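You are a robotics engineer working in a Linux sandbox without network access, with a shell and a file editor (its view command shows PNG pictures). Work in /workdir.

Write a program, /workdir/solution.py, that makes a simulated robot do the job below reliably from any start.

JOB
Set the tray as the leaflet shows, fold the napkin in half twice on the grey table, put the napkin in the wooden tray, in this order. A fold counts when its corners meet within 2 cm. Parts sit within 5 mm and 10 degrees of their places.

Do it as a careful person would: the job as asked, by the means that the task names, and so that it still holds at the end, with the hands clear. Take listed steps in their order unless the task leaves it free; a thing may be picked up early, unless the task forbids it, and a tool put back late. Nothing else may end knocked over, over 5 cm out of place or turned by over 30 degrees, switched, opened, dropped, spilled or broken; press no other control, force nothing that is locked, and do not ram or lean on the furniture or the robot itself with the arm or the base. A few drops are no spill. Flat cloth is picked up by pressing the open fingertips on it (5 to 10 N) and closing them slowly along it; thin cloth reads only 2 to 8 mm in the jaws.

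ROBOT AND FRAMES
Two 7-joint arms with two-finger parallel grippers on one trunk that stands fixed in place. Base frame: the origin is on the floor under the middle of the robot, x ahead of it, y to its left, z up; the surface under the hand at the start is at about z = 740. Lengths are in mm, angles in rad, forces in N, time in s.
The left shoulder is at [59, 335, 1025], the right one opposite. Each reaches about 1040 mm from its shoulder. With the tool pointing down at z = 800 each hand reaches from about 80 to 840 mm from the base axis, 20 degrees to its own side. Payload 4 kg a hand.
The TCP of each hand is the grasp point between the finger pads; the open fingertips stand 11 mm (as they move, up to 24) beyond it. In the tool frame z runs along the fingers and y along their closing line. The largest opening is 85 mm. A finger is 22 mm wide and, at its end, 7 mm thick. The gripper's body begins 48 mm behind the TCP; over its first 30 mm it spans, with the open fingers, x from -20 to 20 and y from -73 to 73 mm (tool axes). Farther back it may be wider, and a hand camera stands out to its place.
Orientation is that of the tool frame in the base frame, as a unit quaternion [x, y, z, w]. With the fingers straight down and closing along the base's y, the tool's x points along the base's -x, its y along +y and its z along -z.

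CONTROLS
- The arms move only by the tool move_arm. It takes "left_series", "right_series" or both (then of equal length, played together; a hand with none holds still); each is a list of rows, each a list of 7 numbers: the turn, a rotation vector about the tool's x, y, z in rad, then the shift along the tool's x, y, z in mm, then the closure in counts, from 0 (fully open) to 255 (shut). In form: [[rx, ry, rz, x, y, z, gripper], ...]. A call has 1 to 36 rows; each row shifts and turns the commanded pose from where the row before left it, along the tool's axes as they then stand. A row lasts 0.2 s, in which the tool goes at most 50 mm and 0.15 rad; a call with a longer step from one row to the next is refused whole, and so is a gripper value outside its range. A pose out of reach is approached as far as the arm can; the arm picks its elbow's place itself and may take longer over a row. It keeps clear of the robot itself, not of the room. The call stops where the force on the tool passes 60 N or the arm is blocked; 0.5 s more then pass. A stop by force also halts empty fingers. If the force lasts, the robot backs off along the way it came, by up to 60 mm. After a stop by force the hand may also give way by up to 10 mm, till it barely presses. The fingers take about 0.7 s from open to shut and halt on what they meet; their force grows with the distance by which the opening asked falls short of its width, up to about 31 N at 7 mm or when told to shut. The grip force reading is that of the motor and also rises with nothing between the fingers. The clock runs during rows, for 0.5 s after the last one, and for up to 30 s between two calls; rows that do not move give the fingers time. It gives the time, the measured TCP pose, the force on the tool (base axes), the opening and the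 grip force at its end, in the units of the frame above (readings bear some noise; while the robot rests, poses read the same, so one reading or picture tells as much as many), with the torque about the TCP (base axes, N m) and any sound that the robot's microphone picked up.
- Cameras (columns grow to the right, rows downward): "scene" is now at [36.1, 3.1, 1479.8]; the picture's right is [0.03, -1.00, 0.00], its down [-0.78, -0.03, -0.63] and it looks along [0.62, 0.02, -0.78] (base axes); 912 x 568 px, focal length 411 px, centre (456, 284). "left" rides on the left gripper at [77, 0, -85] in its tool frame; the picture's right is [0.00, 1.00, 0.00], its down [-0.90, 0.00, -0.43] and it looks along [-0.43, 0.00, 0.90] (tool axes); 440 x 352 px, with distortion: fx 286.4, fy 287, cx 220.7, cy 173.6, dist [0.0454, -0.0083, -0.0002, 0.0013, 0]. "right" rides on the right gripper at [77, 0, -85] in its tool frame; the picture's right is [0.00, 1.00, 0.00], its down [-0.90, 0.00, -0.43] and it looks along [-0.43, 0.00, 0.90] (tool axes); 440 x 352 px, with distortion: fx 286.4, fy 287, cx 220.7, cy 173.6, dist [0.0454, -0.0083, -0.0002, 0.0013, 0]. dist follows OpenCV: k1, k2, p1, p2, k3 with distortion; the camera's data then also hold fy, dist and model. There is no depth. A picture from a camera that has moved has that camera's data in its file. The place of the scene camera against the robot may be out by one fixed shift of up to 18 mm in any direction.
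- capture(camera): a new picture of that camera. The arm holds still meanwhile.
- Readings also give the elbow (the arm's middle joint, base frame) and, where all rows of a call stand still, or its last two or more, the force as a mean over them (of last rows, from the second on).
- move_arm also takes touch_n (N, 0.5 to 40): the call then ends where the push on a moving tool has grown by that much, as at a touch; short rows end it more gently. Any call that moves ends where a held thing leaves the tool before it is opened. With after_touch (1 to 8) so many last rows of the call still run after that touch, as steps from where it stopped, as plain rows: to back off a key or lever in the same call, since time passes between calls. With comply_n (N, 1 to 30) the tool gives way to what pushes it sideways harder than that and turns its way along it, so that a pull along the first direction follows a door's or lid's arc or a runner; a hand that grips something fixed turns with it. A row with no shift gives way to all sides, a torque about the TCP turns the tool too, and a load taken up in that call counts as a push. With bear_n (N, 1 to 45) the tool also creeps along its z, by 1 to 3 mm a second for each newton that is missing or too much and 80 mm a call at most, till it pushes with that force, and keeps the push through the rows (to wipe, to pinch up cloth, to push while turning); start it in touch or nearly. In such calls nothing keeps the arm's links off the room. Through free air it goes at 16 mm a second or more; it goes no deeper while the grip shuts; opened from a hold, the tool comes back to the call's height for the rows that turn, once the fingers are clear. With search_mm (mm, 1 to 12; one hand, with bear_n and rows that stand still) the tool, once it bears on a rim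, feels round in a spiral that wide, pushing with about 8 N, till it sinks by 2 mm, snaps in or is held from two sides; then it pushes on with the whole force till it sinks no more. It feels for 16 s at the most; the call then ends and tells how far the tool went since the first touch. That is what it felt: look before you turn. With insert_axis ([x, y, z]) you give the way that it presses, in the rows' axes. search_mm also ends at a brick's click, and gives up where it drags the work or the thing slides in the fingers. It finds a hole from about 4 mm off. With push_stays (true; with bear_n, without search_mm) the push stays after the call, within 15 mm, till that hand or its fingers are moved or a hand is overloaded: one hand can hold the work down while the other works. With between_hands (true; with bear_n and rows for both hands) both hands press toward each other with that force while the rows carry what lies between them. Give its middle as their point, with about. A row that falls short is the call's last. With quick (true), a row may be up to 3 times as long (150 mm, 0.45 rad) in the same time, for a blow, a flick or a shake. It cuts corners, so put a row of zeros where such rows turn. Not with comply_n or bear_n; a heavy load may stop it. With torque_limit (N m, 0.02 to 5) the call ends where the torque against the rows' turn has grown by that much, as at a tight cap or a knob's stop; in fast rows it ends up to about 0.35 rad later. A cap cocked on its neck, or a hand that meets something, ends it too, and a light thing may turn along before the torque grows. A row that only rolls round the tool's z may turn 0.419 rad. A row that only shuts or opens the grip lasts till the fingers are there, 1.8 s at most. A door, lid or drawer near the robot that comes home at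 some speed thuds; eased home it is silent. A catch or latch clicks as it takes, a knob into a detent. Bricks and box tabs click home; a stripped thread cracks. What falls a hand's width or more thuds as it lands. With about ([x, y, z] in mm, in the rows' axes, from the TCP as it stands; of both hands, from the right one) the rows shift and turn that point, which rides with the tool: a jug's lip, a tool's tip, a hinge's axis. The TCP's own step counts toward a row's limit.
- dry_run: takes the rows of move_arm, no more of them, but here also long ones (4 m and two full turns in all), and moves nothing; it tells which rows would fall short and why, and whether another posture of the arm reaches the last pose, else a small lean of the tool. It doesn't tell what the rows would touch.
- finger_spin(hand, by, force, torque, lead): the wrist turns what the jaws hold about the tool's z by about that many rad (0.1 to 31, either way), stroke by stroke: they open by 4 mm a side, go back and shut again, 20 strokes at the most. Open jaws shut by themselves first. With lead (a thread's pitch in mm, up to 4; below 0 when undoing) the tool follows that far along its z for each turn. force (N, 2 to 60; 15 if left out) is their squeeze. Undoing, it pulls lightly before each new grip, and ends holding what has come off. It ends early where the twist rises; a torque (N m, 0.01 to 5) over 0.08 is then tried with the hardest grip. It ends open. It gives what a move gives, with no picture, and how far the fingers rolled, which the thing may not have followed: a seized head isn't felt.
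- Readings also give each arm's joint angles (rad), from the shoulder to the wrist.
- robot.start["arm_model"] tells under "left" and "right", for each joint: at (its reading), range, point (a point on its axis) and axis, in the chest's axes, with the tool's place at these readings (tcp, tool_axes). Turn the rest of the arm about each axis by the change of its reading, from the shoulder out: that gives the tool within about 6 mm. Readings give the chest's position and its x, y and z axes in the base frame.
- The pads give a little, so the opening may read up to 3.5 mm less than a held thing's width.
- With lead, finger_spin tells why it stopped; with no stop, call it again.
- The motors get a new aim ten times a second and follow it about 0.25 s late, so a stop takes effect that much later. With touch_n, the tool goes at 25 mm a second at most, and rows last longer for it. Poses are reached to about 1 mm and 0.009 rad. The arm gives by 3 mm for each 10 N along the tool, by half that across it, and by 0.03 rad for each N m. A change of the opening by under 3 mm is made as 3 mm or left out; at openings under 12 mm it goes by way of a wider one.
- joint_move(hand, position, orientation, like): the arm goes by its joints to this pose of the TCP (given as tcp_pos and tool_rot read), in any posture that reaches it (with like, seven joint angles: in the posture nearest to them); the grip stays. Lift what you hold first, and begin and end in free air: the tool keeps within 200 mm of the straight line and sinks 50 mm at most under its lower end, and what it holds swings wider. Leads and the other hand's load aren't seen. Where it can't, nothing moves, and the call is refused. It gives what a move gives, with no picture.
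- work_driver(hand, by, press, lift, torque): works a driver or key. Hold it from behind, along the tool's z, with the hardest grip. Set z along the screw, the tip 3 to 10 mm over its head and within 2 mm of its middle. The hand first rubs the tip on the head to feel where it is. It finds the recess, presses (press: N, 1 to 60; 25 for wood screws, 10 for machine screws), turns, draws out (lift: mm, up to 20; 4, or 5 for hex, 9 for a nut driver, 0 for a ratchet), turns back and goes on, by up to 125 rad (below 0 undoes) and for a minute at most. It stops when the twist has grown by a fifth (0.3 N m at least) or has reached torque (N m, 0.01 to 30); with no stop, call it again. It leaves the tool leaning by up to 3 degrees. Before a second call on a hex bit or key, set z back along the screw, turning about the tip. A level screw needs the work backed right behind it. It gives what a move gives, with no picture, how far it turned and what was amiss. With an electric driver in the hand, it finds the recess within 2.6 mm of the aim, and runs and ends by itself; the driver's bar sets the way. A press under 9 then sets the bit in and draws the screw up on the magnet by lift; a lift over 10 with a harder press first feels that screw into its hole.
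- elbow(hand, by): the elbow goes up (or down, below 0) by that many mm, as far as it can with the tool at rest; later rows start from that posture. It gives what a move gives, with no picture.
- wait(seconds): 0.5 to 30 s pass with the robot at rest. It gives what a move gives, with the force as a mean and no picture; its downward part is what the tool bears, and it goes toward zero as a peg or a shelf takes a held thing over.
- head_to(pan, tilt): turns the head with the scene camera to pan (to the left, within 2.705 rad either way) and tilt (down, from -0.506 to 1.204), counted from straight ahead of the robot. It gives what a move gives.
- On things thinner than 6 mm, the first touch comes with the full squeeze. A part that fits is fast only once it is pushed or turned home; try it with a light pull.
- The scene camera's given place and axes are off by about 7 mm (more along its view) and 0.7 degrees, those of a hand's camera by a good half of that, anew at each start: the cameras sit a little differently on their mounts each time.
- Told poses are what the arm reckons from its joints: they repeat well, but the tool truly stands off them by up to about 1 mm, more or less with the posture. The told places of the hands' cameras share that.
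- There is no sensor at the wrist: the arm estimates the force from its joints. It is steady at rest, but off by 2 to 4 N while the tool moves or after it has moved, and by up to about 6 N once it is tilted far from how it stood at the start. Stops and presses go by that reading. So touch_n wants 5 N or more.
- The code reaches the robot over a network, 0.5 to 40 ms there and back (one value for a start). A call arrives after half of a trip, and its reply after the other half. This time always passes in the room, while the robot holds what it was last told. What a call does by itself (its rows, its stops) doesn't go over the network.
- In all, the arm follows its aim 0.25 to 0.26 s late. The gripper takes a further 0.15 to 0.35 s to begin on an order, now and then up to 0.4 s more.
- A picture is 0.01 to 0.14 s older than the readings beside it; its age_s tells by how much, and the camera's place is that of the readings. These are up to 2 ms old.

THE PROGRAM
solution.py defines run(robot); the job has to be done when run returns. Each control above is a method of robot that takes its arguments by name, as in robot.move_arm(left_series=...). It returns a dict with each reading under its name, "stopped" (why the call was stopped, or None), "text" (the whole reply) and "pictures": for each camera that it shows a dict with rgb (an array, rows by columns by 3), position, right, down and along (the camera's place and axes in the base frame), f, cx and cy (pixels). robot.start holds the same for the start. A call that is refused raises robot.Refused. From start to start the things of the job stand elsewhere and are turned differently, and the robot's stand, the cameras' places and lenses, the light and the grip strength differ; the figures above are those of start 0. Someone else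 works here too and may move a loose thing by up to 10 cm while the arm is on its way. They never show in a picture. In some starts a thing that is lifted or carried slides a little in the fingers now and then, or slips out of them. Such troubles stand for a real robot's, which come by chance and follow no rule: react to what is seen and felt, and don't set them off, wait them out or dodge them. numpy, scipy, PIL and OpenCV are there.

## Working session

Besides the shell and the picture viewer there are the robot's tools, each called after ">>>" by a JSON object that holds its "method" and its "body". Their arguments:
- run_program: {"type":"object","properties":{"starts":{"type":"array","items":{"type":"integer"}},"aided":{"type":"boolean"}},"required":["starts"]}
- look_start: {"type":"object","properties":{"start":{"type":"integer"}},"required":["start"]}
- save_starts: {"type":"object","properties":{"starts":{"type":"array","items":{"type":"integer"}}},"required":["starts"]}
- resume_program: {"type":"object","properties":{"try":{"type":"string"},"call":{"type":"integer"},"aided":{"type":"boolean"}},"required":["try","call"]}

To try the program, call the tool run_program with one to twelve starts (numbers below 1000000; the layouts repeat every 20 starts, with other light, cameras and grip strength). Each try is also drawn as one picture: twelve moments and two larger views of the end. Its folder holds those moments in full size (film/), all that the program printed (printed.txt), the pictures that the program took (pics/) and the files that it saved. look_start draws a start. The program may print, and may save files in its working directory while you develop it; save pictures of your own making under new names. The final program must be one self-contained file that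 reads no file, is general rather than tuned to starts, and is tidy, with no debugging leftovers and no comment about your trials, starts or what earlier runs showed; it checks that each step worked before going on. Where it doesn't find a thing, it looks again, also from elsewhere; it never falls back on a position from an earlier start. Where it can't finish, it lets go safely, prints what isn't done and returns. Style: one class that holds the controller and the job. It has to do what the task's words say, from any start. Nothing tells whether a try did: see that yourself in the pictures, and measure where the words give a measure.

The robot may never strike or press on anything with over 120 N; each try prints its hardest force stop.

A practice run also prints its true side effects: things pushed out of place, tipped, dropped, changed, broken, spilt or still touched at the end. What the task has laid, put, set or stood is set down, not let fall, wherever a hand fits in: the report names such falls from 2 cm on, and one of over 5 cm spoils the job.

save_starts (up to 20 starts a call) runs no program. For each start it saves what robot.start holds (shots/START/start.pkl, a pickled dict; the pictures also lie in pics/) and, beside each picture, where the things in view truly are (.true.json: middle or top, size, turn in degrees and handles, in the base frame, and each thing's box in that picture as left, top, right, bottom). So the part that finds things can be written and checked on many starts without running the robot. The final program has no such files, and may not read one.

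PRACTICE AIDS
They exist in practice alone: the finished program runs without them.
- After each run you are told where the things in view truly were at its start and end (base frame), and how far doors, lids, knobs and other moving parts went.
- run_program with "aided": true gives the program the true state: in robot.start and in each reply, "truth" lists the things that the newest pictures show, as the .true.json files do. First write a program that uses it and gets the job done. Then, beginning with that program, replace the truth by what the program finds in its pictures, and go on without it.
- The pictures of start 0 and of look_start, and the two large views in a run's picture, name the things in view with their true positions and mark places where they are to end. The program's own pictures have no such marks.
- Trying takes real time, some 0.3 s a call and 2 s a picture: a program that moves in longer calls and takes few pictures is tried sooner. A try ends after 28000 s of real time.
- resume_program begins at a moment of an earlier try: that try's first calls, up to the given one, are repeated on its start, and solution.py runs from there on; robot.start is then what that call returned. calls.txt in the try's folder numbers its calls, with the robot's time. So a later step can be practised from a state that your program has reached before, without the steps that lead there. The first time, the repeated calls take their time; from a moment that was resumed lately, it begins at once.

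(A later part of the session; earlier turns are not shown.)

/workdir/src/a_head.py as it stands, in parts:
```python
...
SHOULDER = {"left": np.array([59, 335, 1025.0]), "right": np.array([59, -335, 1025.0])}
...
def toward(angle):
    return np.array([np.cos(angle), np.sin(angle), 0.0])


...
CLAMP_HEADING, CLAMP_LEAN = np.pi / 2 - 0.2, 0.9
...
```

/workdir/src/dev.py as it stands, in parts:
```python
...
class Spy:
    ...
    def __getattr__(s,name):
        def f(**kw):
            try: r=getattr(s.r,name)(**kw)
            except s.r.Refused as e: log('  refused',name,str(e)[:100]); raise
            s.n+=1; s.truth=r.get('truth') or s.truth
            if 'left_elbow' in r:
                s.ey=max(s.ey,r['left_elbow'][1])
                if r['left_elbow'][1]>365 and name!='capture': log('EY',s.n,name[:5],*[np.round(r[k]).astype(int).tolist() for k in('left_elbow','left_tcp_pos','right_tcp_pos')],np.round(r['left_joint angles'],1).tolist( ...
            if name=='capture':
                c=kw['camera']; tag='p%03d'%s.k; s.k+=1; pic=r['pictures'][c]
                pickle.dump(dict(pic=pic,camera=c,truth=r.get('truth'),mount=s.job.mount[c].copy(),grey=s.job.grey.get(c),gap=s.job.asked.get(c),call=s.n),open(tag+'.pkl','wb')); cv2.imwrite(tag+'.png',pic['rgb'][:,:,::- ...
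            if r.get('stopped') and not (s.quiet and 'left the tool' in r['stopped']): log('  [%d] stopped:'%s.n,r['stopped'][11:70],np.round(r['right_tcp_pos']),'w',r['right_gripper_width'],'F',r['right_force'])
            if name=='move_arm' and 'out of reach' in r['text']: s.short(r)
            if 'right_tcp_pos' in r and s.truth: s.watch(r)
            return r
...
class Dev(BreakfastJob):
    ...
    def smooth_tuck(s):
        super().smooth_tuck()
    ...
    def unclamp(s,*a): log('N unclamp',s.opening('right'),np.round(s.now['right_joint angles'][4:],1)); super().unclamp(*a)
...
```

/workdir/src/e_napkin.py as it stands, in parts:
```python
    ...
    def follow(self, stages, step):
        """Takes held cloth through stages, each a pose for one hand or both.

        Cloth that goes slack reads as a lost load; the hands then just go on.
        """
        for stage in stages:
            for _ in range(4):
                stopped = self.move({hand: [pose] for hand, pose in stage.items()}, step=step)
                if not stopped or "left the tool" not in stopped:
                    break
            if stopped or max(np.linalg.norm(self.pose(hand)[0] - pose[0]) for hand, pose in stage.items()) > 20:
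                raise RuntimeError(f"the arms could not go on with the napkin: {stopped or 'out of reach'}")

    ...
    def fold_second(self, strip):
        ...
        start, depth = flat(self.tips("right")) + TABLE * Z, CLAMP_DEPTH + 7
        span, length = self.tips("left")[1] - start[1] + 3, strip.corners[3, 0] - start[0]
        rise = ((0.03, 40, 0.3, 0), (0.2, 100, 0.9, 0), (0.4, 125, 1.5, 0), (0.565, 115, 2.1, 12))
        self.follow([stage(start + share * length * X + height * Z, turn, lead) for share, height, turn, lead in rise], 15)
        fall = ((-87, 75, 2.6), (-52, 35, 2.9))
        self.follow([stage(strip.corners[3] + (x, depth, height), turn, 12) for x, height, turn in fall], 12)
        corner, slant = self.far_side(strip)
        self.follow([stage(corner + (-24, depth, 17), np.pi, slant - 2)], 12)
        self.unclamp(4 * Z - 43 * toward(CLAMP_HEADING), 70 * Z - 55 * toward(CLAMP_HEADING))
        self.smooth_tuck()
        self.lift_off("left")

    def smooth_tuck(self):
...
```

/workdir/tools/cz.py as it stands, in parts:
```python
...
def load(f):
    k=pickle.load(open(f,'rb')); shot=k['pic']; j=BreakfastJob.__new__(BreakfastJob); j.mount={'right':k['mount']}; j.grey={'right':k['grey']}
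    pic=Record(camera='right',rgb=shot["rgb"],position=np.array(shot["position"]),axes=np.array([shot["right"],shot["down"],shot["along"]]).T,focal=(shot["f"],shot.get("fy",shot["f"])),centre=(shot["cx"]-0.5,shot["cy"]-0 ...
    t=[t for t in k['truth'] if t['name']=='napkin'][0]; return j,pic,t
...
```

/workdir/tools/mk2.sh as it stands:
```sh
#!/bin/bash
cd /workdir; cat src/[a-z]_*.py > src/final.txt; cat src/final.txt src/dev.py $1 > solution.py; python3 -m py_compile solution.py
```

```bash
cd /workdir; cat src/d_tray.py
```

```text
    # ------------------------------------------------------------------ finding the tray

    def on_tray(self, x, y, height=RECESS_FLOOR):
        along = toward(self.tray.yaw)
        return self.tray.at + np.multiply.outer(x, along) + np.multiply.outer(y, left_of(along)) \
            + np.multiply.outer(height, Z)

    def in_tray_frame(self, places):
        return (places[..., :2] - self.tray.at[:2]) @ [1, 1j] * np.exp(-1j * self.tray.yaw)

    def off_tray(self, places):
        """How far these places lie outside the tray's outline; negative inside."""
        local = self.in_tray_frame(places)
        return np.maximum(abs(local.real) - 190, abs(local.imag) - 115)

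    def recess_edges(self, pic, reach):
        """For each recess point that shows: the nearest rim in the picture, its normal and a weight."""
        x, y, height, normal = RECESSES.T[..., None]
        steps = np.arange(-reach, reach + 0.1, 0.25)
        col, row, seen = self.project(pic, self.on_tray(x + steps * np.cos(normal), y + steps * np.sin(normal), height))
        logs = cv2.GaussianBlur(np.log(pic.rgb / np.float32(self.grey[pic.camera]) + 7), (0, 0), 0.7)
        red, green, blue = (map_coordinates(logs[..., i], [row, col], order=1) for i in range(3))
        rise = 4 * np.gradient(red + green, axis=1) / 2
        index, each = rise.argmax(1), np.arange(len(rise))
        wood = ((red - green > 0.12) & (red - green < 0.75) & (green - blue > 0.1)).all(1)
        good = seen.all(1) & wood & (index > 0) & (index < len(steps) - 1) & (rise[each, index] > 0.04)
        ends = [np.hstack(self.project(pic, self.on_tray(x - s * np.sin(normal), y + s * np.cos(normal), height))[:2])
                for s in (-1, 1)]
        across = (ends[1] - ends[0]) @ [[0, 1], [-1, 0]]
        across *= (np.minimum(rise[each, index] / 0.12, 1) / np.linalg.norm(across, axis=1))[:, None]
        return good, np.c_[col[each, index], row[each, index]][good], across[good]

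    def fit_tray(self, pics, calibrate=False):
        """Fits the tray's pose, and on demand the camera's mount, to the rims of the recesses."""
        camera = pics[0].camera
        first = np.r_[self.tray.at[:2], self.tray.yaw]
        leeway = np.array([10, 10, 0.03, 4, 4, 4, 0.005, 0.005, 0.005])

        def misfit(values, edges):
            self.tray.at, self.tray.yaw = np.r_[values[:2], TABLE], values[2]
            if calibrate:
                self.mount[camera] = values[3:].copy()
            points = self.on_tray(*RECESSES.T[:3])
            gaps = [((np.transpose(self.project(pic, points[good])[:2]) - pixels) * across).sum(1)
                    for pic, (good, pixels, across) in zip(pics, edges)]
            drift = np.r_[values[:3] - first, values[3:]] / leeway[:len(values)]
            return np.concatenate(gaps + [np.repeat(drift / 2, 12 if calibrate else 1)])

        values = np.r_[first, self.mount[camera]] if calibrate else first
        for reach in (8, 6, 4, 3, 2) if calibrate else (4, 3, 2):
            edges = [self.recess_edges(pic, reach) for pic in pics]
            values = least_squares(misfit, values, args=(edges,), loss="soft_l1", f_scale=0.5,
                                   x_scale=leeway[:len(values)]).x
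            gaps = misfit(values, edges)
        return (abs(gaps) < 1).sum()

    def spot_tray(self):
        """Finds the table's edge and the tray roughly with the head's camera."""
        for pan in (0.0, -0.3, 0.3):
            self.now = self.robot.head_to(pan=pan, tilt=0.95)
            pic = self.picture("scene")
            self.front = self.front_edge([self.overhead(pic, (140, -400), (540, 400))])
            self.learn_grey([pic], (self.front + 20, -350), (self.front + 130, 400))
            view = self.overhead(pic, (self.front, -650), (self.front + 650, 450))
            poses = grid(self.front + np.arange(130, 480, 6), np.arange(-400, 200, 6), [TABLE],
                         np.arange(0, 2 * np.pi, 0.05), [0])
            wood = cv2.blur(np.float32(view.hues["wood"]), (100, 100))
            poses = poses[self.sample(view, wood, poses[:, :2] @ [1, 1j]) > 0.7]
            self.tray = self.best_match([view], "tray", poses, (2, 2, 0, 0.01, 0))
            if self.tray.score > 0.15:
                return
        raise RuntimeError("the tray was not found")

    def close_in_on_tray(self, spread):
        """Finds the tray, and which way round it lies, in the right hand's picture of all of it."""
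        pic = self.look("right", self.tray.at, 400, lean=0.44)
        view = self.overhead(pic, self.tray.at - 250 - spread, self.tray.at + 250 + spread)
        shifts, turns = np.arange(-spread, spread, 3), np.arange(-spread, spread, 6) / 400
        poses = np.r_[self.tray.at, self.tray.yaw, 0] + grid(shifts, shifts, [0], np.r_[turns, turns + np.pi], [0])
        tray = self.best_match([view], "tray", poses, (1, 1, 0, 0.005, 0))
        if tray.score < 0.15:
            raise RuntimeError("the tray was not found from close by")
        self.tray = tray

    def calibrate_on_tray(self):
        """Measures the tray, and how the right camera sits on its hand, from several sides."""
        self.close_in_on_tray(45)
        pics = [self.look("right", self.on_tray(x, y, INSERT_TOP), distance, yaw, lean)
                for x, y, distance, yaw, lean in ((100, -50, 210, 0, 0.2), (150, 0, 230, 1.4, 0.2),
                                                  (100, 0, 230, 2.8, 0), (50, 0, 230, -1.4, 0.2),
                                                  (100, 50, 210, 0, 0.2))]
        if self.fit_tray(pics, calibrate=True) < 200:
            raise RuntimeError("the tray's recesses could not be measured")

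    # ------------------------------------------------------------------ finding the parts

    def survey(self):
        """Views of the table's front part, each place from more than one side."""
        stations = ((250, -380), (80, -380), (80, -230), (80, -80), (80, 70), (80, 220), (250, 130), (250, -20))
        pics = [self.look("right", np.array([self.front + x, y, TABLE]), 330) for x, y in stations]
        self.learn_grey(pics, (self.front + 30, -350), (self.front + 150, 200))
        return [self.overhead(pic, (self.front - 70, -560), (self.front + 480, 450)) for pic in pics]

    @staticmethod
    def discs(things):
        """Rows of x, y, radius and top for these things as obstacles."""
        return np.array([[*(thing.at + x * toward(thing.yaw))[:2], radius, thing.at[2] + SHAPES[thing.kind].height]
                         for thing in things for x, radius in SHAPES[thing.kind].discs]).reshape(-1, 4)

    def vacant(self, places, others):
        """Those of the places that none of the other things stands on."""
        discs = self.discs(others)
        return places[(apart(places[:, None], discs) > discs[:, 2] + 5).all(1)]

    def resting_places(self, xs, ys):
        """A grid of points on the table, or on the tray where that covers it."""
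        places = grid(xs, ys, [TABLE])
        height = np.where(self.in_tray_frame(places).real < INSERT_EDGE, TRAY_FLOOR, INSERT_TOP - 2)
        return places + np.outer(height * (self.off_tray(places) < 0), Z)

    def find_parts(self):
        """Finds every loose part and the egg holder; tells salt from pepper by the lighter body."""
        views = []
        places = self.resting_places(self.front + np.arange(-4, 400, 2), np.arange(-480, 380, 2))
        places = places[self.off_tray(places) > 5]
        turns = np.arange(0, 2 * np.pi, 0.04)
        beside = np.c_[37 * np.cos(turns), 37 * np.sin(turns), 0 * turns, turns, 0 * turns]
        for _ in range(2):
            views += self.survey()
            self.parts = []
            for kind, count in PART_COUNTS.items():
                for _ in range(count):
                    part = self.search(views, kind, self.vacant(places, self.parts))
                    if part.score > GOOD_MATCH[kind]:
                        self.parts.append(part)
            if len(self.parts) == sum(PART_COUNTS.values()):
                poses = np.vstack([np.r_[egg.at, 0, 0] + beside for egg in self.of_kind("egg")])
                self.holder = self.best_match(views, "holder", poses, (1, 1, 0, 0.015, 0))
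                if self.holder.score > 0.2:
                    break
        else:
            raise RuntimeError("not all parts of the tray were found")
        self.front = self.front_edge(views) + 3
        for egg in self.of_kind("egg"):
            egg.at[2] += HOLDER_SEAT * (apart(egg.at, self.holder.at) < 45)
        for shaker in self.of_kind("shaker"):
            pic = self.look("right", shaker.at + 25 * Z, 250, lean=-0.2)
            views.append(self.overhead(pic, shaker.at - 90, shaker.at + 90))
        self.parts.sort(key=lambda part: self.body_light(views, part) if part.kind == "shaker" else 0)

    def of_kind(self, kind):
        return [part for part in self.parts if part.kind == kind]

    def besides(self, part):
        return [other for other in self.parts if other is not part]

    def body_light(self, views, shaker):
        """Brightness of a shaker's body against the table round it, in the views from the side."""
        lights, weights = [], []
        for view in views:
            pose = np.array([[*shaker.at, np.angle(view.foot - complex(*shaker.at[:2])), 0]])
            body = self.cast(view, grid([14], [-4, 0, 4], [20, 26, 32], [0]), pose)[0]
            table = self.cast(view, circles((34, 0)), pose)[0]
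            table = table[self.sample(view, view.seen, table)]
            if self.sample(view, view.seen, body).all():
                lights.append(np.median(self.sample(view, view.light, body))
                              - np.percentile(self.sample(view, view.light, table), 60))
                weights.append((abs(view.foot - complex(*shaker.at[:2])) / view.height) ** 3)
        return np.average(lights, weights=weights)

    def sight(self, part, radius):
        """Looks for the part in the right camera's picture within radius of its place."""
        view = self.overhead(self.picture("right"), part.at - radius - 90, part.at + radius + 90)
        shifts = np.arange(-radius, radius + 1, 1.5)
        others = [other for other in self.parts if apart(other.at, part.at) > 15]
        places = self.vacant(part.at + grid(shifts, shifts, [0]), others)
        return self.search([view], part.kind, places, np.array([[part.yaw, part.tilt]]) if part.tilt else None)

    def search_fallen(self, views, kind, places):
        """The best match for a part that may stand on one of these places or lie on its side there."""
        shape, standing = SHAPES[kind], self.search(views, kind, places)
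        if not shape.body:
            return standing
        stances = grid(np.arange(0, 2 * np.pi, np.pi / (12 if len(places) > 1000 else 30)), [np.pi / 2])
        lying = self.search(views, kind, places - shape.sinking * Z, stances)
        return lying if lying.score > max(standing.score, GOOD_LYING_MATCH) else standing

    def examine(self, part):
        """Measures the place and tilt of a round part from three sides. Tells whether it was seen."""
        pivot = self.pivot(part)
        views = [self.overhead(self.look("right", pivot, 230, yaw, -0.4), pivot - 150, pivot + 150)
                 for yaw in (-2.1, 0, 2.1)]
        if part.kind == "egg":
            shifts = np.arange(-9, 10, 3)
            poses = grid(shifts, shifts, shifts, np.arange(0, 2 * np.pi, np.pi / 8), np.arange(0.05, 1.8, 0.2))
            found = self.best_match(views, "egg", np.r_[part.at, 0, 0] + poses, (1, 1, 1, 0.15, 0.04))
            found.yaw += np.pi * (found.tilt < 0)
            found.tilt = abs(found.tilt) * (abs(found.tilt) > LEAST_TILT)
        else:
            shifts = np.arange(-24, 25, 2)
            places = self.vacant(self.resting_places(pivot[0] + shifts, pivot[1] + shifts), self.besides(part))
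            found = self.search_fallen(views, part.kind, places)
        return self.adopt(part, found)

    @staticmethod
    def adopt(part, found):
        """Takes the found pose for the part's if the match is good, and tells whether it is."""
        good = found.score > GOOD_MATCH[part.kind]
        if good:
            part.at, part.yaw, part.tilt = found.at, found.yaw, found.tilt
        return good

    def seek(self, part, goal):
        """Looks again for a part that is not where it was: first round there, then everywhere."""
        places = self.resting_places(self.front + np.arange(-4, 500, 3), np.arange(-600, 400, 3))
        places = np.vstack([self.vacant(places, self.besides(part)), goal])
        for everywhere in (False, True):
            if everywhere:
                views = self.survey()
                views.append(self.overhead(self.look("right", self.tray.at, 400), self.tray.at - 250, self.tray.at + 250))
            else:
                views = [self.overhead(self.look("right", part.at, 330, yaw, lean), part.at - 230, part.at + 230)
                         for yaw, lean in ((-0.7, 0.44), (0.7, 0.1), (2.2, 0.1))]
            found = self.search_fallen(views, part.kind, places[everywhere | (apart(places, part.at) < 150)])
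            if self.adopt(part, found) and (not SHAPES[part.kind].body or self.examine(part)):
                return
        raise RuntimeError(f"the {part.kind} is lost")

    # ------------------------------------------------------------------ setting the tray

    @staticmethod
    def clearance(position, axes, opening, discs):
        """Room between the hand at this pose and the obstacles."""
        tip, gap = fingertip(opening), opening / 2
        half = np.vstack([grid([-11, 0, 11], [gap, gap + 7], [tip]),
                          grid([-11, 0, 11], [gap, gap + 12], [tip - 12, tip - 25, tip - 38]),
                          grid([-16, 0, 16], [gap + 15, gap + 30], [tip - 46]),
                          grid([-20, 20], [0, 25, 50, 70], [-48]),
                          grid([-55, 67, 100], [0, 18], [-78]),
                          grid([-45, 45], [0, 30], [-105, -135])])
        points = position + np.vstack([half, half * [1, -1, 1]]) @ axes.T
        room = np.maximum(apart(points[:, None], discs) - discs[:, 2], points[:, 2:] - discs[:, 3])
        return room.min(initial=50)

    @staticmethod
    def pivot(part):
        return part.at + SHAPES[part.kind].pivot * Z

    def grasp_pose(self, part, axes):
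        """The TCP's place for holding the part, with the fingertips 8 mm below its pivot."""
        shape = SHAPES[part.kind]
        point = self.pivot(part) + shape.offset * toward(part.yaw) + 7 * abs(axes[2, 0]) * Z
        return point - (fingertip(shape.width) - 8) * axes[:, 2]

    def plan_grasp(self, part, goal):
        """Tool axes for taking the part and for setting it down as the goal, with room round the fingers.

        Their leans about the closing line differ by the tilt that the part is to lose.
        """
        around = self.discs(self.besides(part) + [self.holder] * (part.kind != "egg"))
        rim = self.on_tray(*box(0, 0, 364, 214, TRAY_RIM, 14, 0).T[:3])
        around = np.vstack([around, np.c_[rim[:, :2], np.full(len(rim), 9), rim[:, 2]]])
        width, righting = SHAPES[part.kind].width, part.tilt - goal.tilt

        def cost(at, axes, position, opening):
            twist = abs(wrap(tool_angles(axes)[0] - heading(at - SHOULDER["right"])))
            if twist > 2.85 or not all(NEAREST < self.stretch("right", position + rise * Z, axes) < FARTHEST
                                       for rise in (0, 110)):
                return np.inf
            room = self.clearance(position, axes, opening, around[apart(around, at) > 12])
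            if righting > 0.6 and (room < 2 or abs(self.posture("right", position, axes)[5]) > 1.9):
                return np.inf
            return twist + 0.5 * max(0, 10 - room) + 3 * max(0, 3 - room)

        any_yaw, plans = np.arange(0, 2 * np.pi, 0.15), []
        choices = [(any_yaw, any_yaw, 0)]
        if part.kind == "spoon" or part.tilt:
            choices = [([part.yaw + turn], any_yaw if righting else [goal.yaw + turn], righting * np.cos(turn))
                       for turn in (0, np.pi)]
        least, most = -0.31 - righting / 4, 0.51 + righting / 3
        for takes, sets, change in choices:
            for lean in np.arange(max(least, least - change) + 0.01, min(most, most - change), 0.05):
                taking, take = min(((cost(part.at, axes, self.grasp_pose(part, axes), width + 18), axes)
                                    for axes in (tool(yaw, lean) for yaw in takes)), key=itemgetter(0))
                hold = (self.grasp_pose(part, take) - self.pivot(part)) @ take
                putting, put = min(((cost(goal.at, axes, self.pivot(goal) + axes @ hold, width + 8), axes)
                                    for axes in (tool(yaw, lean + change) for yaw in sets)), key=itemgetter(0))
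                plans.append((taking + putting + 4 * abs(lean) + 6 * abs(lean + change), take, put))
        total, take, put = min(plans, key=itemgetter(0), default=(np.inf, None, None))
        return (take, put) if total < np.inf else None

    def holds(self, part):
        return abs(self.opening("right") - SHAPES[part.kind].width + 1.5) < 5

    def aim_at(self, part, place):
        """Brings the open hand over the part and makes sure of its pose. Gives the grasp's plan."""
        for _ in range(5):
            plan = self.plan_grasp(part, place())
            if plan is None:
                return None
            self.travel("right", self.grasp_pose(part, plan[0]) + 105 * Z, plan[0])
            at, yaw = part.at, part.yaw
            if not self.adopt(part, self.sight(part, 20)):
                self.seek(part, place().at)
                continue
            turned = wrap(part.yaw - yaw) * (part.kind == "spoon")
            if apart(part.at, at) < 8 and abs(turned) < 0.15:
                return Rotation.from_rotvec(turned * Z).as_matrix() @ plan[0], plan[1]
        raise RuntimeError(f"the {part.kind} could not be seen clearly")

    def take(self, part, axes):
        """Takes the part up. Gives the TCP's place from its pivot in tool axes, or None after a miss."""
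        width = SHAPES[part.kind].width
        position = self.grasp_pose(part, axes)
        self.go("right", (position + 45 * Z, axes, width + 18), (None, None, None, 2))
        if not self.go("right", (position, axes), step=5, touch_n=8):
            self.go("right", (None, None, width + 4), (None, None, 0))
            if self.holds(part):
                hold = (self.pose("right")[0] - self.pivot(part)) @ axes * [1, 0, 1]
                self.go("right", (position + 15 * Z,), (position + 95 * Z,), step=15)
                return hold
        self.release(width + 18)
        return None

    def put(self, part, place, axes, hold):
        """Carries the held part to the pose that place() gives and sets it down. Tells whether it got there.

        Where the part comes to bear too high, it may be on a rim: the hand then feels for the
        recess a little to each side.
        """
        def seat():
            turned = Rotation.from_rotvec((place().yaw - planned.yaw) * Z).as_matrix() @ axes
            return self.pivot(place()) + turned @ hold, turned

        planned = place()
        if self.holds(part) and part.tilt - planned.tilt > 0.6:
            self.go("right", (self.pose("right")[0] + 80 * Z,))
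            self.travel("right", seat()[0] + 150 * Z, axes)
        elif self.holds(part) and not self.go("right", (seat()[0] + 95 * Z, axes), step=35):
            self.fit_tray([self.picture("right")])
        if self.holds(part):
            position, axes_there = seat()
            self.go("right", (position + 95 * Z, axes_there), (position + 25 * Z,), (None, None, None, 2))
            ahead = unit(flat(axes_there[:, 0]))
            for shift in (0 * ahead, -ahead, ahead, left_of(ahead), -left_of(ahead), 0 * ahead):
                if not self.holds(part):
                    break
                aim = position + 2.5 * shift
                self.go("right", (aim + 12 * Z, axes_there), (None, None, None, 2))
                self.go("right", (aim - 0.5 * Z, axes_there, None, 7), touch_n=6)
                if self.pose("right")[0][2] < position[2] + 2.5:
                    break
        arrived, goal = self.holds(part), place()
        part.at = goal.at if arrived else flat(self.pose("right")[0]) + TABLE * Z
        part.yaw, part.tilt = goal.yaw, goal.tilt
        self.release(SHAPES[part.kind].width + 8)
        return arrived

    def release(self, opening):
        """Opens the right hand that far and draws it straight up."""
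        position = self.pose("right")[0]
        self.go("right", (None, None, opening), (None, None, None, 2))
        self.go("right", (position + 20 * Z, None, None, 3), (position + 105 * Z,), (None, None, OPEN))

    def sits(self, part, goal):
        """Whether the pictures show the part upright at the goal."""
        if part.kind == "egg":
            return self.examine(part) and apart(part.at, goal.at) < 6 and not part.tilt
        return (self.adopt(part, self.sight(part, 12)) and apart(part.at, goal.at) < 4
                and (part.kind != "spoon" or abs(wrap(part.yaw - goal.yaw)) < 0.12))

    def make_room(self, part):
        """Moves what stands on the table too close to a fallen part into the compartment."""
        axes = tool(part.yaw)
        hand = self.grasp_pose(part, axes), axes, SHAPES[part.kind].width + 18
        for other in self.besides(part):
            movable = other.kind != "egg" and not other.tilt and self.off_tray(other.at) > 0
            if movable and self.clearance(*hand, self.discs([other])) < 2:
                siding = max(self.on_tray(*SIDINGS.T, TRAY_FLOOR), key=lambda at: apart(self.discs(self.parts), at).min())
                self.set_part(other, other.kind, lambda: (siding, self.tray.yaw + np.pi / 2))

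    def set_part(self, part, name, spot):
        """Brings the part to the point and yaw that spot() gives, and checks that it sits there.

        What one grasp cannot bring there is first laid in the compartment and turned: a spoon
        toward its place, a fallen part with its top toward the robot.
        """
        def place():
            at, yaw = spot()
            return Record(kind=part.kind, at=at, yaw=yaw, tilt=0.0)

        def stopover():
            at = self.on_tray(*COMPARTMENT, TRAY_FLOOR - SHAPES[part.kind].sinking * np.sin(part.tilt) ** 2)
            yaw = heading(SHOULDER["right"] - at) if part.tilt else spot()[1]
            goal = Record(kind=part.kind, at=at, yaw=part.yaw + np.clip(wrap(yaw - part.yaw), -2, 2), tilt=part.tilt)
            return lambda: goal

        for _ in range(8):
            if part.tilt:
                self.make_room(part)
            goal, plan = place, self.aim_at(part, place)
            if plan is None:
                goal = stopover()
                plan = self.aim_at(part, goal)
            if plan is None:
                raise RuntimeError(f"the {name} is out of reach")
            hold = self.take(part, plan[0])
            if hold is None:
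                continue
            if not self.put(part, goal, plan[1], hold) or part.tilt:
                self.seek(part, place().at)
            elif goal is place and self.sits(part, place()):
                return
        raise RuntimeError(f"the {name} could not be set in its place")

    def missing(self, steps):
        """Those of the steps whose part is meant to be on top but does not show there."""
        middle = self.on_tray(105, 0, INSERT_TOP)
        views = [self.overhead(self.look("right", middle, 290, yaw, 0.3), middle - 200, middle + 200)
                 for yaw in (-0.8, 0.8)]
        shifts = np.arange(-6, 7, 1.5)
        return [(part, name, spot) for part, name, spot in steps if part.kind not in ("mustard", "cup")
                and self.search(views, part.kind, spot()[0] + grid(shifts, shifts, [0])).score < STILL_THERE]

    def set_tray(self):
        """The leaflet's steps: pots, lid, cups, eggs, spoons. What goes astray meanwhile is set again."""
        def recess(xy):
            return lambda: (self.on_tray(*xy), self.tray.yaw + np.pi / 2)

        def atop(bearer, height):
            return lambda: (bearer.at + height * Z, 0.0)

        pots, cups = self.of_kind("mustard") + self.of_kind("shaker"), self.of_kind("cup")
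        steps = ([(pot, name, recess(xy)) for pot, (name, xy) in zip(pots, POT_PLACES.items())]
                 + [(lid, "mustard lid", atop(pots[0], LID_SEAT)) for lid in self.of_kind("lid")]
                 + [(cup, "egg cup", recess(xy)) for cup, xy in zip(cups, CUP_PLACES)]
                 + [(egg, "egg", atop(cup, EGG_SEAT)) for egg, cup in zip(self.of_kind("egg"), cups)]
                 + [(spoon, "spoon", recess(xy)) for spoon, xy in zip(self.of_kind("spoon"), SPOON_PLACES)])
        for step in steps:
            self.set_part(*step)
        for step in self.missing(steps):
            self.set_part(*step)

    def find_things(self):
        for hand in HANDS:
            self.park(hand)
        self.spot_tray()
        self.learn_grey([self.look("right", np.array([self.front + 100, -80, TABLE]), 330)],
                        (self.front + 20, -350), (self.front + 150, 200))
        self.calibrate_on_tray()
        self.find_parts()
```

```bash
cd /workdir; cat src/c_vision.py
```

```text
    # ------------------------------------------------------------------ seeing

    def picture(self, camera):
        shot = self.robot.capture(camera=camera)["pictures"][camera]
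        return Record(camera=camera, rgb=shot["rgb"], position=np.array(shot["position"]),
                      axes=np.array([shot["right"], shot["down"], shot["along"]]).T,
                      focal=(shot["f"], shot.get("fy", shot["f"])), centre=(shot["cx"] - 0.5, shot["cy"] - 0.5),
                      lens=shot.get("dist", np.zeros(5)), gap=self.asked.get(camera))

    def look(self, hand, target, distance, yaw=0.0, lean=0.3):
        self.travel(hand, *self.viewpoint(hand, target, distance, yaw, lean))
        return self.picture(hand)

    def camera_pose(self, pic):
        mount = self.mount[pic.camera]
        return pic.position + pic.axes @ mount[:3], pic.axes @ Rotation.from_rotvec(mount[3:]).as_matrix()

    def project(self, pic, points):
        """Column and row of the points, and whether they are in view and not behind the fingers."""
        eye, axes = self.camera_pose(pic)
        local = (points - eye) @ axes
        x, y = np.moveaxis(local[..., :2] / np.maximum(local[..., 2:], 1), -1, 0)
        k1, k2, p1, p2, k3 = pic.lens
        r2 = np.minimum(x * x + y * y, 2)
        radial = 1 + r2 * (k1 + r2 * (k2 + r2 * k3))
        col = pic.focal[0] * (x * radial + 2 * p1 * x * y + p2 * (r2 + 2 * x * x)) + pic.centre[0]
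        row = pic.focal[1] * (y * radial + 2 * p2 * x * y + p1 * (r2 + 2 * y * y)) + pic.centre[1]
        rows, cols = pic.rgb.shape[:2]
        seen = (col > 2) & (col < cols - 3) & (row > 2) & (row < rows - 3)
        if pic.gap == OPEN:
            seen &= (row < pic.centre[1] + 35) | (abs(col - pic.centre[0]) < 86)
        elif pic.gap is not None:
            seen &= row < pic.centre[1] + 12
        return col, row, seen

    def overhead(self, pic, low, high):
        """The picture as seen from above between two corners on the table, with edges and hues.

        An edge is a complex number with twice the gradient's angle, and a size of about 1
        wherever the picture has a clear line, be it bright or in shadow.
        """
        eye, axes = self.camera_pose(pic)
        scale = max(pic.focal[0] * axes[2, 2] / (TABLE + 20 - eye[2]), 0.6)
        x, y = np.meshgrid(*[np.arange(low[i], high[i], 1 / scale) for i in (0, 1)], indexing="ij")
        col, row, seen = self.project(pic, np.stack([x, y, np.full_like(x, TABLE)], -1))
        rgb = cv2.remap(pic.rgb, col.astype(np.float32), row.astype(np.float32), cv2.INTER_LINEAR)
        logs = np.log(cv2.GaussianBlur(rgb / np.float32(self.grey.get(pic.camera, 1)), (0, 0), 0.8) + 12)
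        slope = np.gradient(logs, axis=0) + 1j * np.gradient(logs, axis=1)
        power = (abs(slope) ** 2).sum(2) + 1e-9
        usual = cv2.GaussianBlur(power, (0, 0), 3) + power / 2 + 0.03 ** 2
        warm, yellow = logs[..., 0] - logs[..., 1], logs[..., 1] - logs[..., 2]
        hues = {"blue": warm + yellow < -0.35,
                "red": (warm > 0.4) & (yellow < 0.75 * warm),
                "cloth": (warm > 0.35) & (yellow < 0.4 * warm),
                "yellow": (yellow > 0.45) & (warm < 0.4),
                "wood": (warm > 0.15) & (warm < 0.6) & (yellow > 0.2),
                "grey": (abs(warm) < 0.25) & (abs(yellow) < 0.4)}
        return Record(rgb=rgb, seen=seen, light=logs.mean(2), warm=warm, yellow=yellow, hues=hues,
                      edge=seen * (slope ** 2).sum(2) / np.sqrt(power * usual),
                      low=np.array(low[:2]), scale=scale, foot=complex(*eye[:2]), height=eye[2] - TABLE)

    def learn_grey(self, pics, low, high):
        """Takes the colour that prevails on this part of the table as the camera's grey."""
        views = [self.overhead(pic, low, high) for pic in pics]
        pixels = np.vstack([view.rgb[view.seen] for view in views]) + 1.0
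        self.grey[pics[0].camera] = np.median(pixels / pixels.mean(1, keepdims=True), axis=0)

    @staticmethod
    def sample(view, layer, at, smooth=False):
        """Values of a layer at table points given as x + iy; zero outside the view."""
        i, j = (at.real - view.low[0]) * view.scale, (at.imag - view.low[1]) * view.scale
        if smooth:
            return map_coordinates(layer, [i, j], order=1)
        i, j = np.rint(i).astype(int), np.rint(j).astype(int)
        rows, cols = layer.shape
        return layer[i.clip(0, rows - 1), j.clip(0, cols - 1)] * ((i >= 0) & (i < rows) & (j >= 0) & (j < cols))

    @staticmethod
    def on_table(view, level, z):
        """Where points at x + iy and height z appear in the view."""
        return view.foot + (level - view.foot) * view.height / (view.height + TABLE - z)

    def cast(self, view, points, poses):
        """Where the points of an upright thing at these poses appear in the view, and their normals."""
        x, y, z, yaw, _ = poses.T[..., None]
        turn = np.exp(1j * yaw)
        return (self.on_table(view, x + 1j * y + turn * (points[:, 0] + 1j * points[:, 1]), z + points[:, 2]),
                turn * np.exp(1j * points[:, 3]))

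    def silhouette(self, view, shape, poses, seam=False):
        """Points round the outline of a round body in the view, or along the near side of its seam.

        Each is the body's farthest point in a direction given as level part and rise.
        """
        x, y, z, yaw, tilt = poses.T[..., None]
        radius, height = np.transpose(shape.seam if seam else shape.body) - [[0], [shape.pivot]]
        middle, z, lean = x + 1j * y, z + shape.pivot, np.sin(tilt) * np.exp(1j * yaw)
        eye_level, eye_rise = view.foot - middle, view.height + TABLE - z
        level = np.exp(1j * np.arange(20) * np.pi / 10)
        rise = -(eye_level / level).real / eye_rise
        if seam:
            share = np.hypot(1, rise) / np.hypot(abs(eye_level), eye_rise)
            level, rise = level + share * eye_level, rise + share * eye_rise
        along = (lean * level.conj()).real + rise * np.cos(tilt)
        across = np.sqrt(abs(level) ** 2 + rise ** 2 - along ** 2 + 1e-9)
        outer = ((along / across)[..., None] * height + radius).argmax(2)
        out = radius[outer] / across
        up = height[outer] - out * along
        return self.on_table(view, middle + up * lean + out * level, z + up * np.cos(tilt) + out * rise)

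    @staticmethod
    def probes(corners, weight):
        """Points on the sides of polygons, and the factors that make an edge along them count positive."""
        sides = np.roll(corners, -1, 1) - corners + 1e-6
        factors = -sides.conj() / sides * abs(sides) / abs(sides).sum(1, keepdims=True) * weight / 2
        return [(corners + share * sides, factors) for share in (0.25, 0.75)]

    def match(self, views, kind, poses, smooth=False):
        """How well a thing of this kind explains the views at each pose: up to about 0.8."""
        shape = SHAPES[kind]
        edges, hue, weight = np.zeros((3, len(poses)))
        for view in views:
            some = self.sample(view, view.seen, self.cast(view, circles((0, shape.pivot))[:1], poses)[0][:, 0])
            at, normal = self.cast(view, shape.rims, poses[some])
            upright = poses[some, 4:] == 0
            probes = [(at, upright / normal ** 2)]
            if shape.body:
                corners = self.silhouette(view, shape, poses[some])
                probes += self.probes(corners, 20)
                spots = (corners + corners.mean(1, keepdims=True)) / 2
            else:
                spots = self.cast(view, shape.spots, poses[some])[0]
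            if shape.seam and not upright.all():
                probes += self.probes(self.silhouette(view, shape, poses[some], seam=True), 5)
            at, factors = map(np.hstack, zip(*probes))
            factors /= abs(factors).sum(1, keepdims=True)
            share = (self.sample(view, view.seen, at) * abs(factors)).sum(1)
            edges[some] += (self.sample(view, view.edge, at, smooth) * factors).real.sum(1)
            hue[some] += share * self.sample(view, view.hues[shape.hue], spots).mean(1)
            weight[some] += share
        return edges / (weight + 0.2) * np.minimum(2 * hue / (weight + 1e-6), 1)

    def best_match(self, views, kind, poses, steps):
        """The thing at the best of these poses (x, y, z, yaw, tilt), refined from such steps down."""
        if not len(poses):
            return Record(kind=kind, score=0.0)
        scores = [self.match(views, kind, poses[i:i + 20000]) for i in range(0, len(poses), 20000)]
        pose = poses[np.concatenate(scores).argmax()]
        near = grid(*[np.arange(-2, 3) * step if step else [0] for step in steps])
        for fine in (1.5, 0.75, 0.3, 0.12):
            scores = self.match(views, kind, pose + fine * near, smooth=True)
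            pose = pose + fine * near[scores.argmax()]
        return Record(kind=kind, at=pose[:3], yaw=pose[3], tilt=pose[4], score=scores.max())

    def search(self, views, kind, places, stances=None):
        """The best match for a part among these places, upright or else in these stances (yaw, tilt)."""
        shape = SHAPES[kind]
        if shape.hue != "grey":
            spread = np.ones((3, 3) if kind == "spoon" else (25, 25))
            level, z = places[:, :2] @ [1, 1j], places[:, 2] + shape.pivot
            places = places[sum(self.sample(view, cv2.dilate(np.uint8(view.hues[shape.hue] & view.seen), spread),
                                            self.on_table(view, level, z)) for view in views) > 0]
        if stances is None:
            stances = grid(np.arange(0, 2 * np.pi, 0.07) if kind == "spoon" else [0], [0])
        poses = np.c_[np.repeat(places, len(stances), 0), np.tile(stances, (len(places), 1))]
        return self.best_match(views, kind, poses, (1, 1, 0, 0.02 * (len(stances) > 1), 0))

    @staticmethod
    def front_edge(views):
        """The x at which the dark floor gives way to the table."""
        xs = np.arange(150, 520, 0.5)
        rises = []
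        for view in views:
            at = xs[:, None] + 1j * np.arange(-350, 350, 10)
            rise = np.gradient(BreakfastJob.sample(view, view.light, at, smooth=True), axis=0)
            whole = cv2.erode(np.uint8(view.seen), np.ones((7, 7)), borderValue=0)
            rises.append(rise * BreakfastJob.sample(view, whole, at))
        return xs[np.hstack(rises).sum(1).argmax()]
```

```bash
cd /workdir; for d in runs/059_*; do echo $d $(grep '^EY' $d/log.txt | sed 's/[][,]/ /g' | awk '{if($5>m){m=$5;l=$0}} END{print l}'); done; python3 tools/cz.py 059
```

```text
runs/059_start225 EY 100 move_ 235 377 1405 403 271 851 740 -335 1140 -0.2 0.5 -0.5 2.1 0.3 0.7 0.2
runs/059_start226 EY 77 move_ 343 373 1333 491 337 794 475 216 791 -0.1 0.8 -0.2 1.7 0.1 0.9 -1.7
runs/059_start230
runs/059_start231 EY 36 move_ 373 411 1295 599 276 814 317 275 813 -0.2 0.9 -0.6 1.4 0.6 1.0 -0.5
runs/059_start252 EY 51 move_ 370 407 1299 597 274 815 320 275 815 -0.2 0.9 -0.6 1.5 0.5 1.0 -0.5
runs/059_start253 EY 36 move_ 402 429 1249 646 275 814 370 273 815 -0.3 1.0 -0.8 1.2 0.7 1.1 -0.5
runs/059_start254 EY 46 move_ 423 379 1232 701 274 814 416 275 811 -0.1 1.1 -0.5 1.0 0.5 1.2 -0.3
runs/059_start255
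runs/059_start256 EY 50 move_ 403 393 1260 698 337 854 418 182 934 -0.2 1.0 -0.4 1.0 0.3 1.3 -0.2
runs/059_start257 EY 49 move_ 420 375 1237 698 278 815 420 277 814 -0.1 1.0 -0.5 1.0 0.4 1.2 -0.3
runs/059_start258 EY 96 move_ 198 366 1421 402 262 895 740 -335 1140 -0.2 0.4 -0.5 2.0 0.2 0.8 0.2
runs/059_start259 EY 47 move_ 424 390 1227 698 274 814 419 273 815 -0.1 1.1 -0.6 1.0 0.6 1.2 -0.4
059 225 M15 a -7,-11 c 10 | M15 a -7, -9 c 12 | M18 a -9,-14 c 17
059 226 M16 a -8,-11 c 10 | M16 a -9,-10 c 12 | M21 a-12,-15 c 18
059 230 M16 a-13, -7 c  0 | M16 a-13, -5 c  2 | M21 a-17, -9 c  6
059 231 M30 a-22, -6 c -2 | M30 a-25, -4 c -4 | M30 a-26, -7 c -2
059 252 M13 a -9, -5 c  2 | M13 a-10, -5 c  5 | M19 a-14,-10 c  6
059 253 M13 a -3,-10 c 12 | M13 a -4, -9 c 15 | M18 a -5,-14 c 21
059 254 M14 a-10, -6 c  1 | M14 a-11, -5 c  3 | M22 a-17, -9 c  2
059 255 M26 a-17,-15 c  2 | M25 a-19,-14 c  5 | M30 a-19,-17 c 14
059 256 M18 a -9,-14 c 11 | M18 a-10,-11 c 12 | M22 a-10,-17 c 20
059 257 M22 a-11,-18 c 11 | M24 a-14,-13 c 13 | M30 a-17,-20 c 20
059 258 M23 a-10,-18 c 10 | M24 a-14,-18 c 12 | M31 a-18,-24 c 22
059 259 M18 a -8,-14 c  7 | M19 a-11,-13 c 12 | M22 a-12,-17 c 18
mean [ 18.7 -10.6 -11.2   6.2  19.  -12.3  -9.7   8.2  23.7 -14.6 -14.4  13.4] 
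sd [5.1 4.7 4.5 4.9 5.4 5.3 4.2 5.6 4.9 5.2 4.9 7.9]
[ 6.41  0.72 -1.21] 1.4
```

```bash
cd /workdir; grep -n -i 'stopped\|block' runs/058_start253/log.txt | cut -c1-200 | tail -5; tail -5 runs/058_start253/calls.txt | cut -c1-300; cat runs/058_start253/printed.txt | tail -5 | cut -c1-400; ls runs/058_start253 | grep -v '^p[0-9]'; ls shots | head -30
```

```text
91:  [234] stopped: row 2 (left hand): the arm was blocked (upper arm on someth [369. 274. 817.] w 30.0 F [-0.2, -0.5, 0.5]
239 455.8 s head_to
240 456.6 s joint_move
241 459.6 s move_arm
242 461.1 s joint_move
243 464.2 s move_arm
Not done: folding the napkin, putting the napkin in the tray (the arms could not go on with the napkin: stopped in row 2 (left hand): the arm was blocked (upper arm on something outside); the commanded pose is now the measured one).
calls.txt
film
film.png
log.txt
pics
printed.txt
solution.py
0
1
10
11
12
13
14
15
16
17
18
19
2
3
4
5
6
7
8
9
```

```bash
cd /workdir; python3 - <<'E'
import json,glob
for d in sorted(glob.glob('shots/*'),key=lambda d:int(d.split('/')[1])):
    f=glob.glob(d+'/pics/*scene*.true.json')
    if not f: continue
    T=json.load(open(f[0]))
    T=T if isinstance(T,list) else T.get('things',T)
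    print(d,[(t['name'],t.get('top') or t.get('centre'),t.get('size')) for t in T if 'table' in t['name'] or 'wall' in t['name']],[ (t['centre'][:2]) for t in T if t['name'] in('pulp holder','napkin')])
E
```

```text
shots/0 [('grey table', [747.0, 34.0, 740.0], [907.0, 690.0])] [[710.0, 268.0], [499.0, -25.0]]
shots/1 [('grey table', [647.0, 34.0, 740.0], [907.0, 690.0])] [[594.0, 258.0], [374.0, -24.0]]
shots/2 [('grey table', [747.0, 34.0, 740.0], [907.0, 690.0])] [[712.0, 258.0], [476.0, -38.0]]
shots/3 [('grey table', [647.0, 34.0, 740.0], [907.0, 690.0])] [[601.0, 273.0], [368.0, -31.0]]
shots/4 [('grey table', [597.0, 34.0, 740.0], [907.0, 690.0])] [[570.0, 256.0], [368.0, 9.0]]
shots/5 [('grey table', [697.0, 134.0, 740.0], [907.0, 690.0])] [[635.0, 379.0], [436.0, 62.0]]
shots/6 [('grey table', [597.0, 84.0, 740.0], [907.0, 690.0])] [[512.0, 347.0], [310.0, 71.0]]
shots/7 [('grey table', [747.0, 34.0, 740.0], [907.0, 690.0])] [[716.0, 256.0], [482.0, 2.0]]
shots/8 [('grey table', [647.0, 84.0, 740.0], [907.0, 690.0])] [[562.0, 340.0], [385.0, 12.0]]
shots/9 [('grey table', [747.0, 34.0, 740.0], [907.0, 690.0])] [[697.0, 264.0], [541.0, -19.0]]
shots/10 [('grey table', [597.0, 34.0, 740.0], [907.0, 690.0])] [[532.0, 280.0], [340.0, 5.0]]
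shots/11 [('grey table', [647.0, 34.0, 740.0], [907.0, 690.0])] [[577.0, 242.0], [398.0, 0.0]]
shots/12 [('grey table', [647.0, 34.0, 740.0], [907.0, 690.0])] [[592.0, 283.0], [436.0, -46.0]]
shots/13 [('grey table', [697.0, 34.0, 740.0], [907.0, 690.0])] [[605.0, 246.0], [406.0, 3.0]]
shots/14 [('grey table', [747.0, 34.0, 740.0], [907.0, 690.0])] [[686.0, 256.0], [517.0, -5.0]]
shots/15 [('grey table', [647.0, 84.0, 740.0], [907.0, 690.0])] [[551.0, 303.0], [388.0, 22.0]]
shots/16 [('grey table', [747.0, 134.0, 740.0], [907.0, 690.0])] [[682.0, 334.0], [455.0, 79.0]]
shots/17 [('grey table', [747.0, 34.0, 740.0], [907.0, 690.0])] [[691.0, 238.0], [458.0, 24.0]]
shots/18 [('grey table', [697.0, 84.0, 740.0], [907.0, 690.0])] [[637.0, 301.0], [426.0, 21.0]]
shots/19 [('grey table', [747.0, 34.0, 740.0], [907.0, 690.0])] [[706.0, 262.0], [550.0, -25.0]]
```

```bash
cd /workdir; python3 - <<'E'
p='src/e_napkin.py'; s=open(p).read()
s=s.replace("""        self.unclamp(4 * Z - 43 * toward(CLAMP_HEADING), 70 * Z - 55 * toward(CLAMP_HEADING))
        self.smooth_tuck()
""","""        self.smooth_tuck()
        self.unclamp(4 * Z - 43 * toward(CLAMP_HEADING), 70 * Z - 55 * toward(CLAMP_HEADING))
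""")
s=s.replace("""        for stage in stages:
            for _ in range(4):
""","""        for stage in stages:
            if "left" in stage and self.now["left_elbow"][1] > SHOULDER["left"][1] + 20:
                self.now = self.robot.elbow(hand="left", by=100)  # up, and so in from the wall
            for _ in range(4):
""")
open(p,'w').write(s)
p='src/dev.py'; s=open(p).read()
s=s.replace("r['left_elbow'][1]>365 and name!='capture'","(r['left_elbow'][1]>365 or name=='elbow') and name!='capture'")
open(p,'w').write(s)
E
tools/mk2.sh exp/n4.py; awk 'length>120{print FILENAME": "FNR": "length}' src/[a-z]_*.py; python3 tools/cz.py 058; python3 tools/cz.py 056; cat tools/cz.py
```

```text
src/d_tray.py: 220: 122
src/d_tray.py: 379: 122
src/e_napkin.py: 165: 122
src/e_napkin.py: 260: 123
src/e_napkin.py: 336: 121
058 252 M13 a -1,  8 c -3 | M13 a -2,  9 c -2 | M10 a -5,  3 c  1
058 254 M15 a -6,  9 c -3 | M17 a-11,  8 c -4 | M20 a-15,  7 c -4
058 255 M18 a 10, -3 c  8 | M 9 a -3, -5 c 10 | M16 a -8,-10 c 14
058 257 M16 a  9,  3 c  4 | M 8 a -2,  1 c  7 | M 8 a -4, -3 c 10
058 258 M 7 a  3,  3 c  8 | M 6 a  2,  3 c 10 | M 4 a  2, -1 c 15
058 259 M14 a  9,  5 c  8 | M 9 a  5,  4 c 12 | M 6 a  3,  0 c 16
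058 260 M 9 a -3,  3 c -3 | M15 a-10,  5 c  0 | M10 a -9,  1 c  4
058 261 M 6 a  4,  2 c  6 | M 6 a  2,  2 c 10 | M 5 a  1, -2 c 14
058 262 M13 a -4,  6 c -4 | M16 a -7,  9 c -2 | M11 a -7,  4 c  0
058 263 M15 a  9,  1 c  9 | M 8 a  3, -1 c 14 | M 6 a  1, -3 c 18
mean [12.5  2.8  3.7  3.  10.7 -2.3  3.3  5.5  9.6 -4.2 -0.3  9. ] 
sd [3.8 5.8 3.2 5.1 3.9 5.3 4.3 6.4 4.7 5.3 4.4 7.2]
[12.22  0.85 -0.88] 1.8
056 220 -8 6 3 M23 a 13,  9 c -2 | M14 a -9,  6 c -4 | M11 a -8,  4 c  2
056 221 -15 -5 -2 M18 a 11,  5 c  0 | M 9 a -4,  3 c  2 | M 8 a -7,  0 c  6
056 222 -8 0 -2 M16 a  9,  0 c  8 | M 7 a  0, -1 c 11 | M 8 a -2, -4 c 16
056 223 -8 6 3 M19 a  9,  4 c -2 | M10 a -2,  1 c  2 | M 8 a -3, -2 c  8
056 224 -15 -5 -2 M11 a  5, -2 c 13 | M11 a  5, -1 c 16 | M11 a  3, -7 c 21
056 225 -8 0 -2 M13 a  6,  1 c  2 | M 8 a -3,  0 c  6 | M 9 a -5, -3 c  6
056 226 -8 6 3 M21 a 13,  6 c -2 | M10 a -5,  2 c  2 | M10 a -9,  1 c  1
056 227 -15 -5 -2 M17 a 12,  0 c 14 | M14 a 10, -1 c 18 | M13 a  8, -4 c 22
056 228 -8 0 -2 M12 a  6,  4 c -2 | M11 a -7,  3 c  0 | M 9 a -6,  1 c  2
056 229 -8 6 3 M11 a  3,  4 c -2 | M14 a -9,  4 c -1 | M10 a -8,  2 c -1
056 230 -15 -5 -2 M18 a 13,  5 c  2 | M 8 a -1,  3 c  6 | M 5 a -2,  0 c  9
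056 231 -8 0 -2 M 7 a -2,  0 c  0 | M12 a -6,  1 c  2 | M12 a -7, -4 c  5
mean [15.6  8.1  3.   2.4 10.6 -2.6  1.5  4.9  9.6 -3.9 -1.4  8. ] 
sd [4.6 4.5 3.2 5.8 2.5 5.3 2.3 6.2 2.  4.8 3.1 7.2]
[11.76  1.17 -0.59] 1.9
import sys,glob,re,pickle,numpy as np
exec(open('/workdir/src/final.txt').read())
def load(f):
    k=pickle.load(open(f,'rb')); shot=k['pic']; j=BreakfastJob.__new__(BreakfastJob); j.mount={'right':k['mount']}; j.grey={'right':k['grey']}
    pic=Record(camera='right',rgb=shot["rgb"],position=np.array(shot["position"]),axes=np.array([shot["right"],shot["down"],shot["along"]]).T,focal=(shot["f"],shot.get("fy",shot["f"])),centre=(shot["cx"]-0.5,shot["cy"]-0.5),lens=shot.get("dist",np.zeros(5)),gap=OPEN)
    t=[t for t in k['truth'] if t['name']=='napkin'][0]; return j,pic,t
def stripe(j,n,corner,u,v):
    xs=np.arange(18,72,.5); P=corner[:2]+xs[:,None,None]*u[:2]+np.arange(10,24,2)[:,None]*v[:2]
    w=j.sample(n.view,n.view.warm,P@[1,1j],smooth=True).mean(1); w=np.convolve(w,np.ones(17)/17,'valid'); return xs[8+w.argmin()]
if __name__=='__main__':
  R=[]
  for r in sys.argv[1:]:
    for d in sorted(glob.glob('/workdir/runs/%s_*'%r)):
        L=open(d+'/log.txt').read().split('\n'); cl=[i for i,l in enumerate(L) if l.startswith('N clamp True')]
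        if len(cl)<2: continue
        num=lambda l:int(re.match(r'N p(\d+)',l)[1]); M=[l for l in L[:cl[1]] if re.match(r'N p\d.* M\d',l)]; E=[l for l in L[cl[1]:] if re.match(r'N p\d.* M\d',l)]
        if not E: continue
        o=[]
        for l,k,h in((M[0],2,0),(M[-1],3,0),(E[0],0,8)):
            j,pic,t=load(d+'/p%03d.pkl'%num(l)); n=j.outline(pic,np.array(t['centre'],float),320,h); c=n.corners
            u=unit(c[(k+3)%4]-c[k]); v=unit(c[(k+1)%4]-c[k]); K=np.array(t['own_corners'],float); a=(K[0]+K[1]-K[2]-K[3])/2
            o+=[np.linalg.norm(K[:,None]-K,axis=2).max(),a@u,a@v,stripe(j,n,c[k],u,v)-35]
        R.append(o); print(r,d[-3:],*[l[6:] for l in L if l.startswith('PAR')],' | '.join('M%2d a%3d,%3d c%3d'%tuple(np.round(o[i:i+4])) for i in(0,4,8)))
  R=np.array(R); print('mean',R.mean(0).round(1),'\nsd',R.std(0).round(1)); A=np.c_[np.ones(len(R)),R[:,9:11]]; w=np.linalg.lstsq(A,R[:,11],rcond=None)[0]; print(w.round(2),(A@w-R[:,11]).std().round(1))
```

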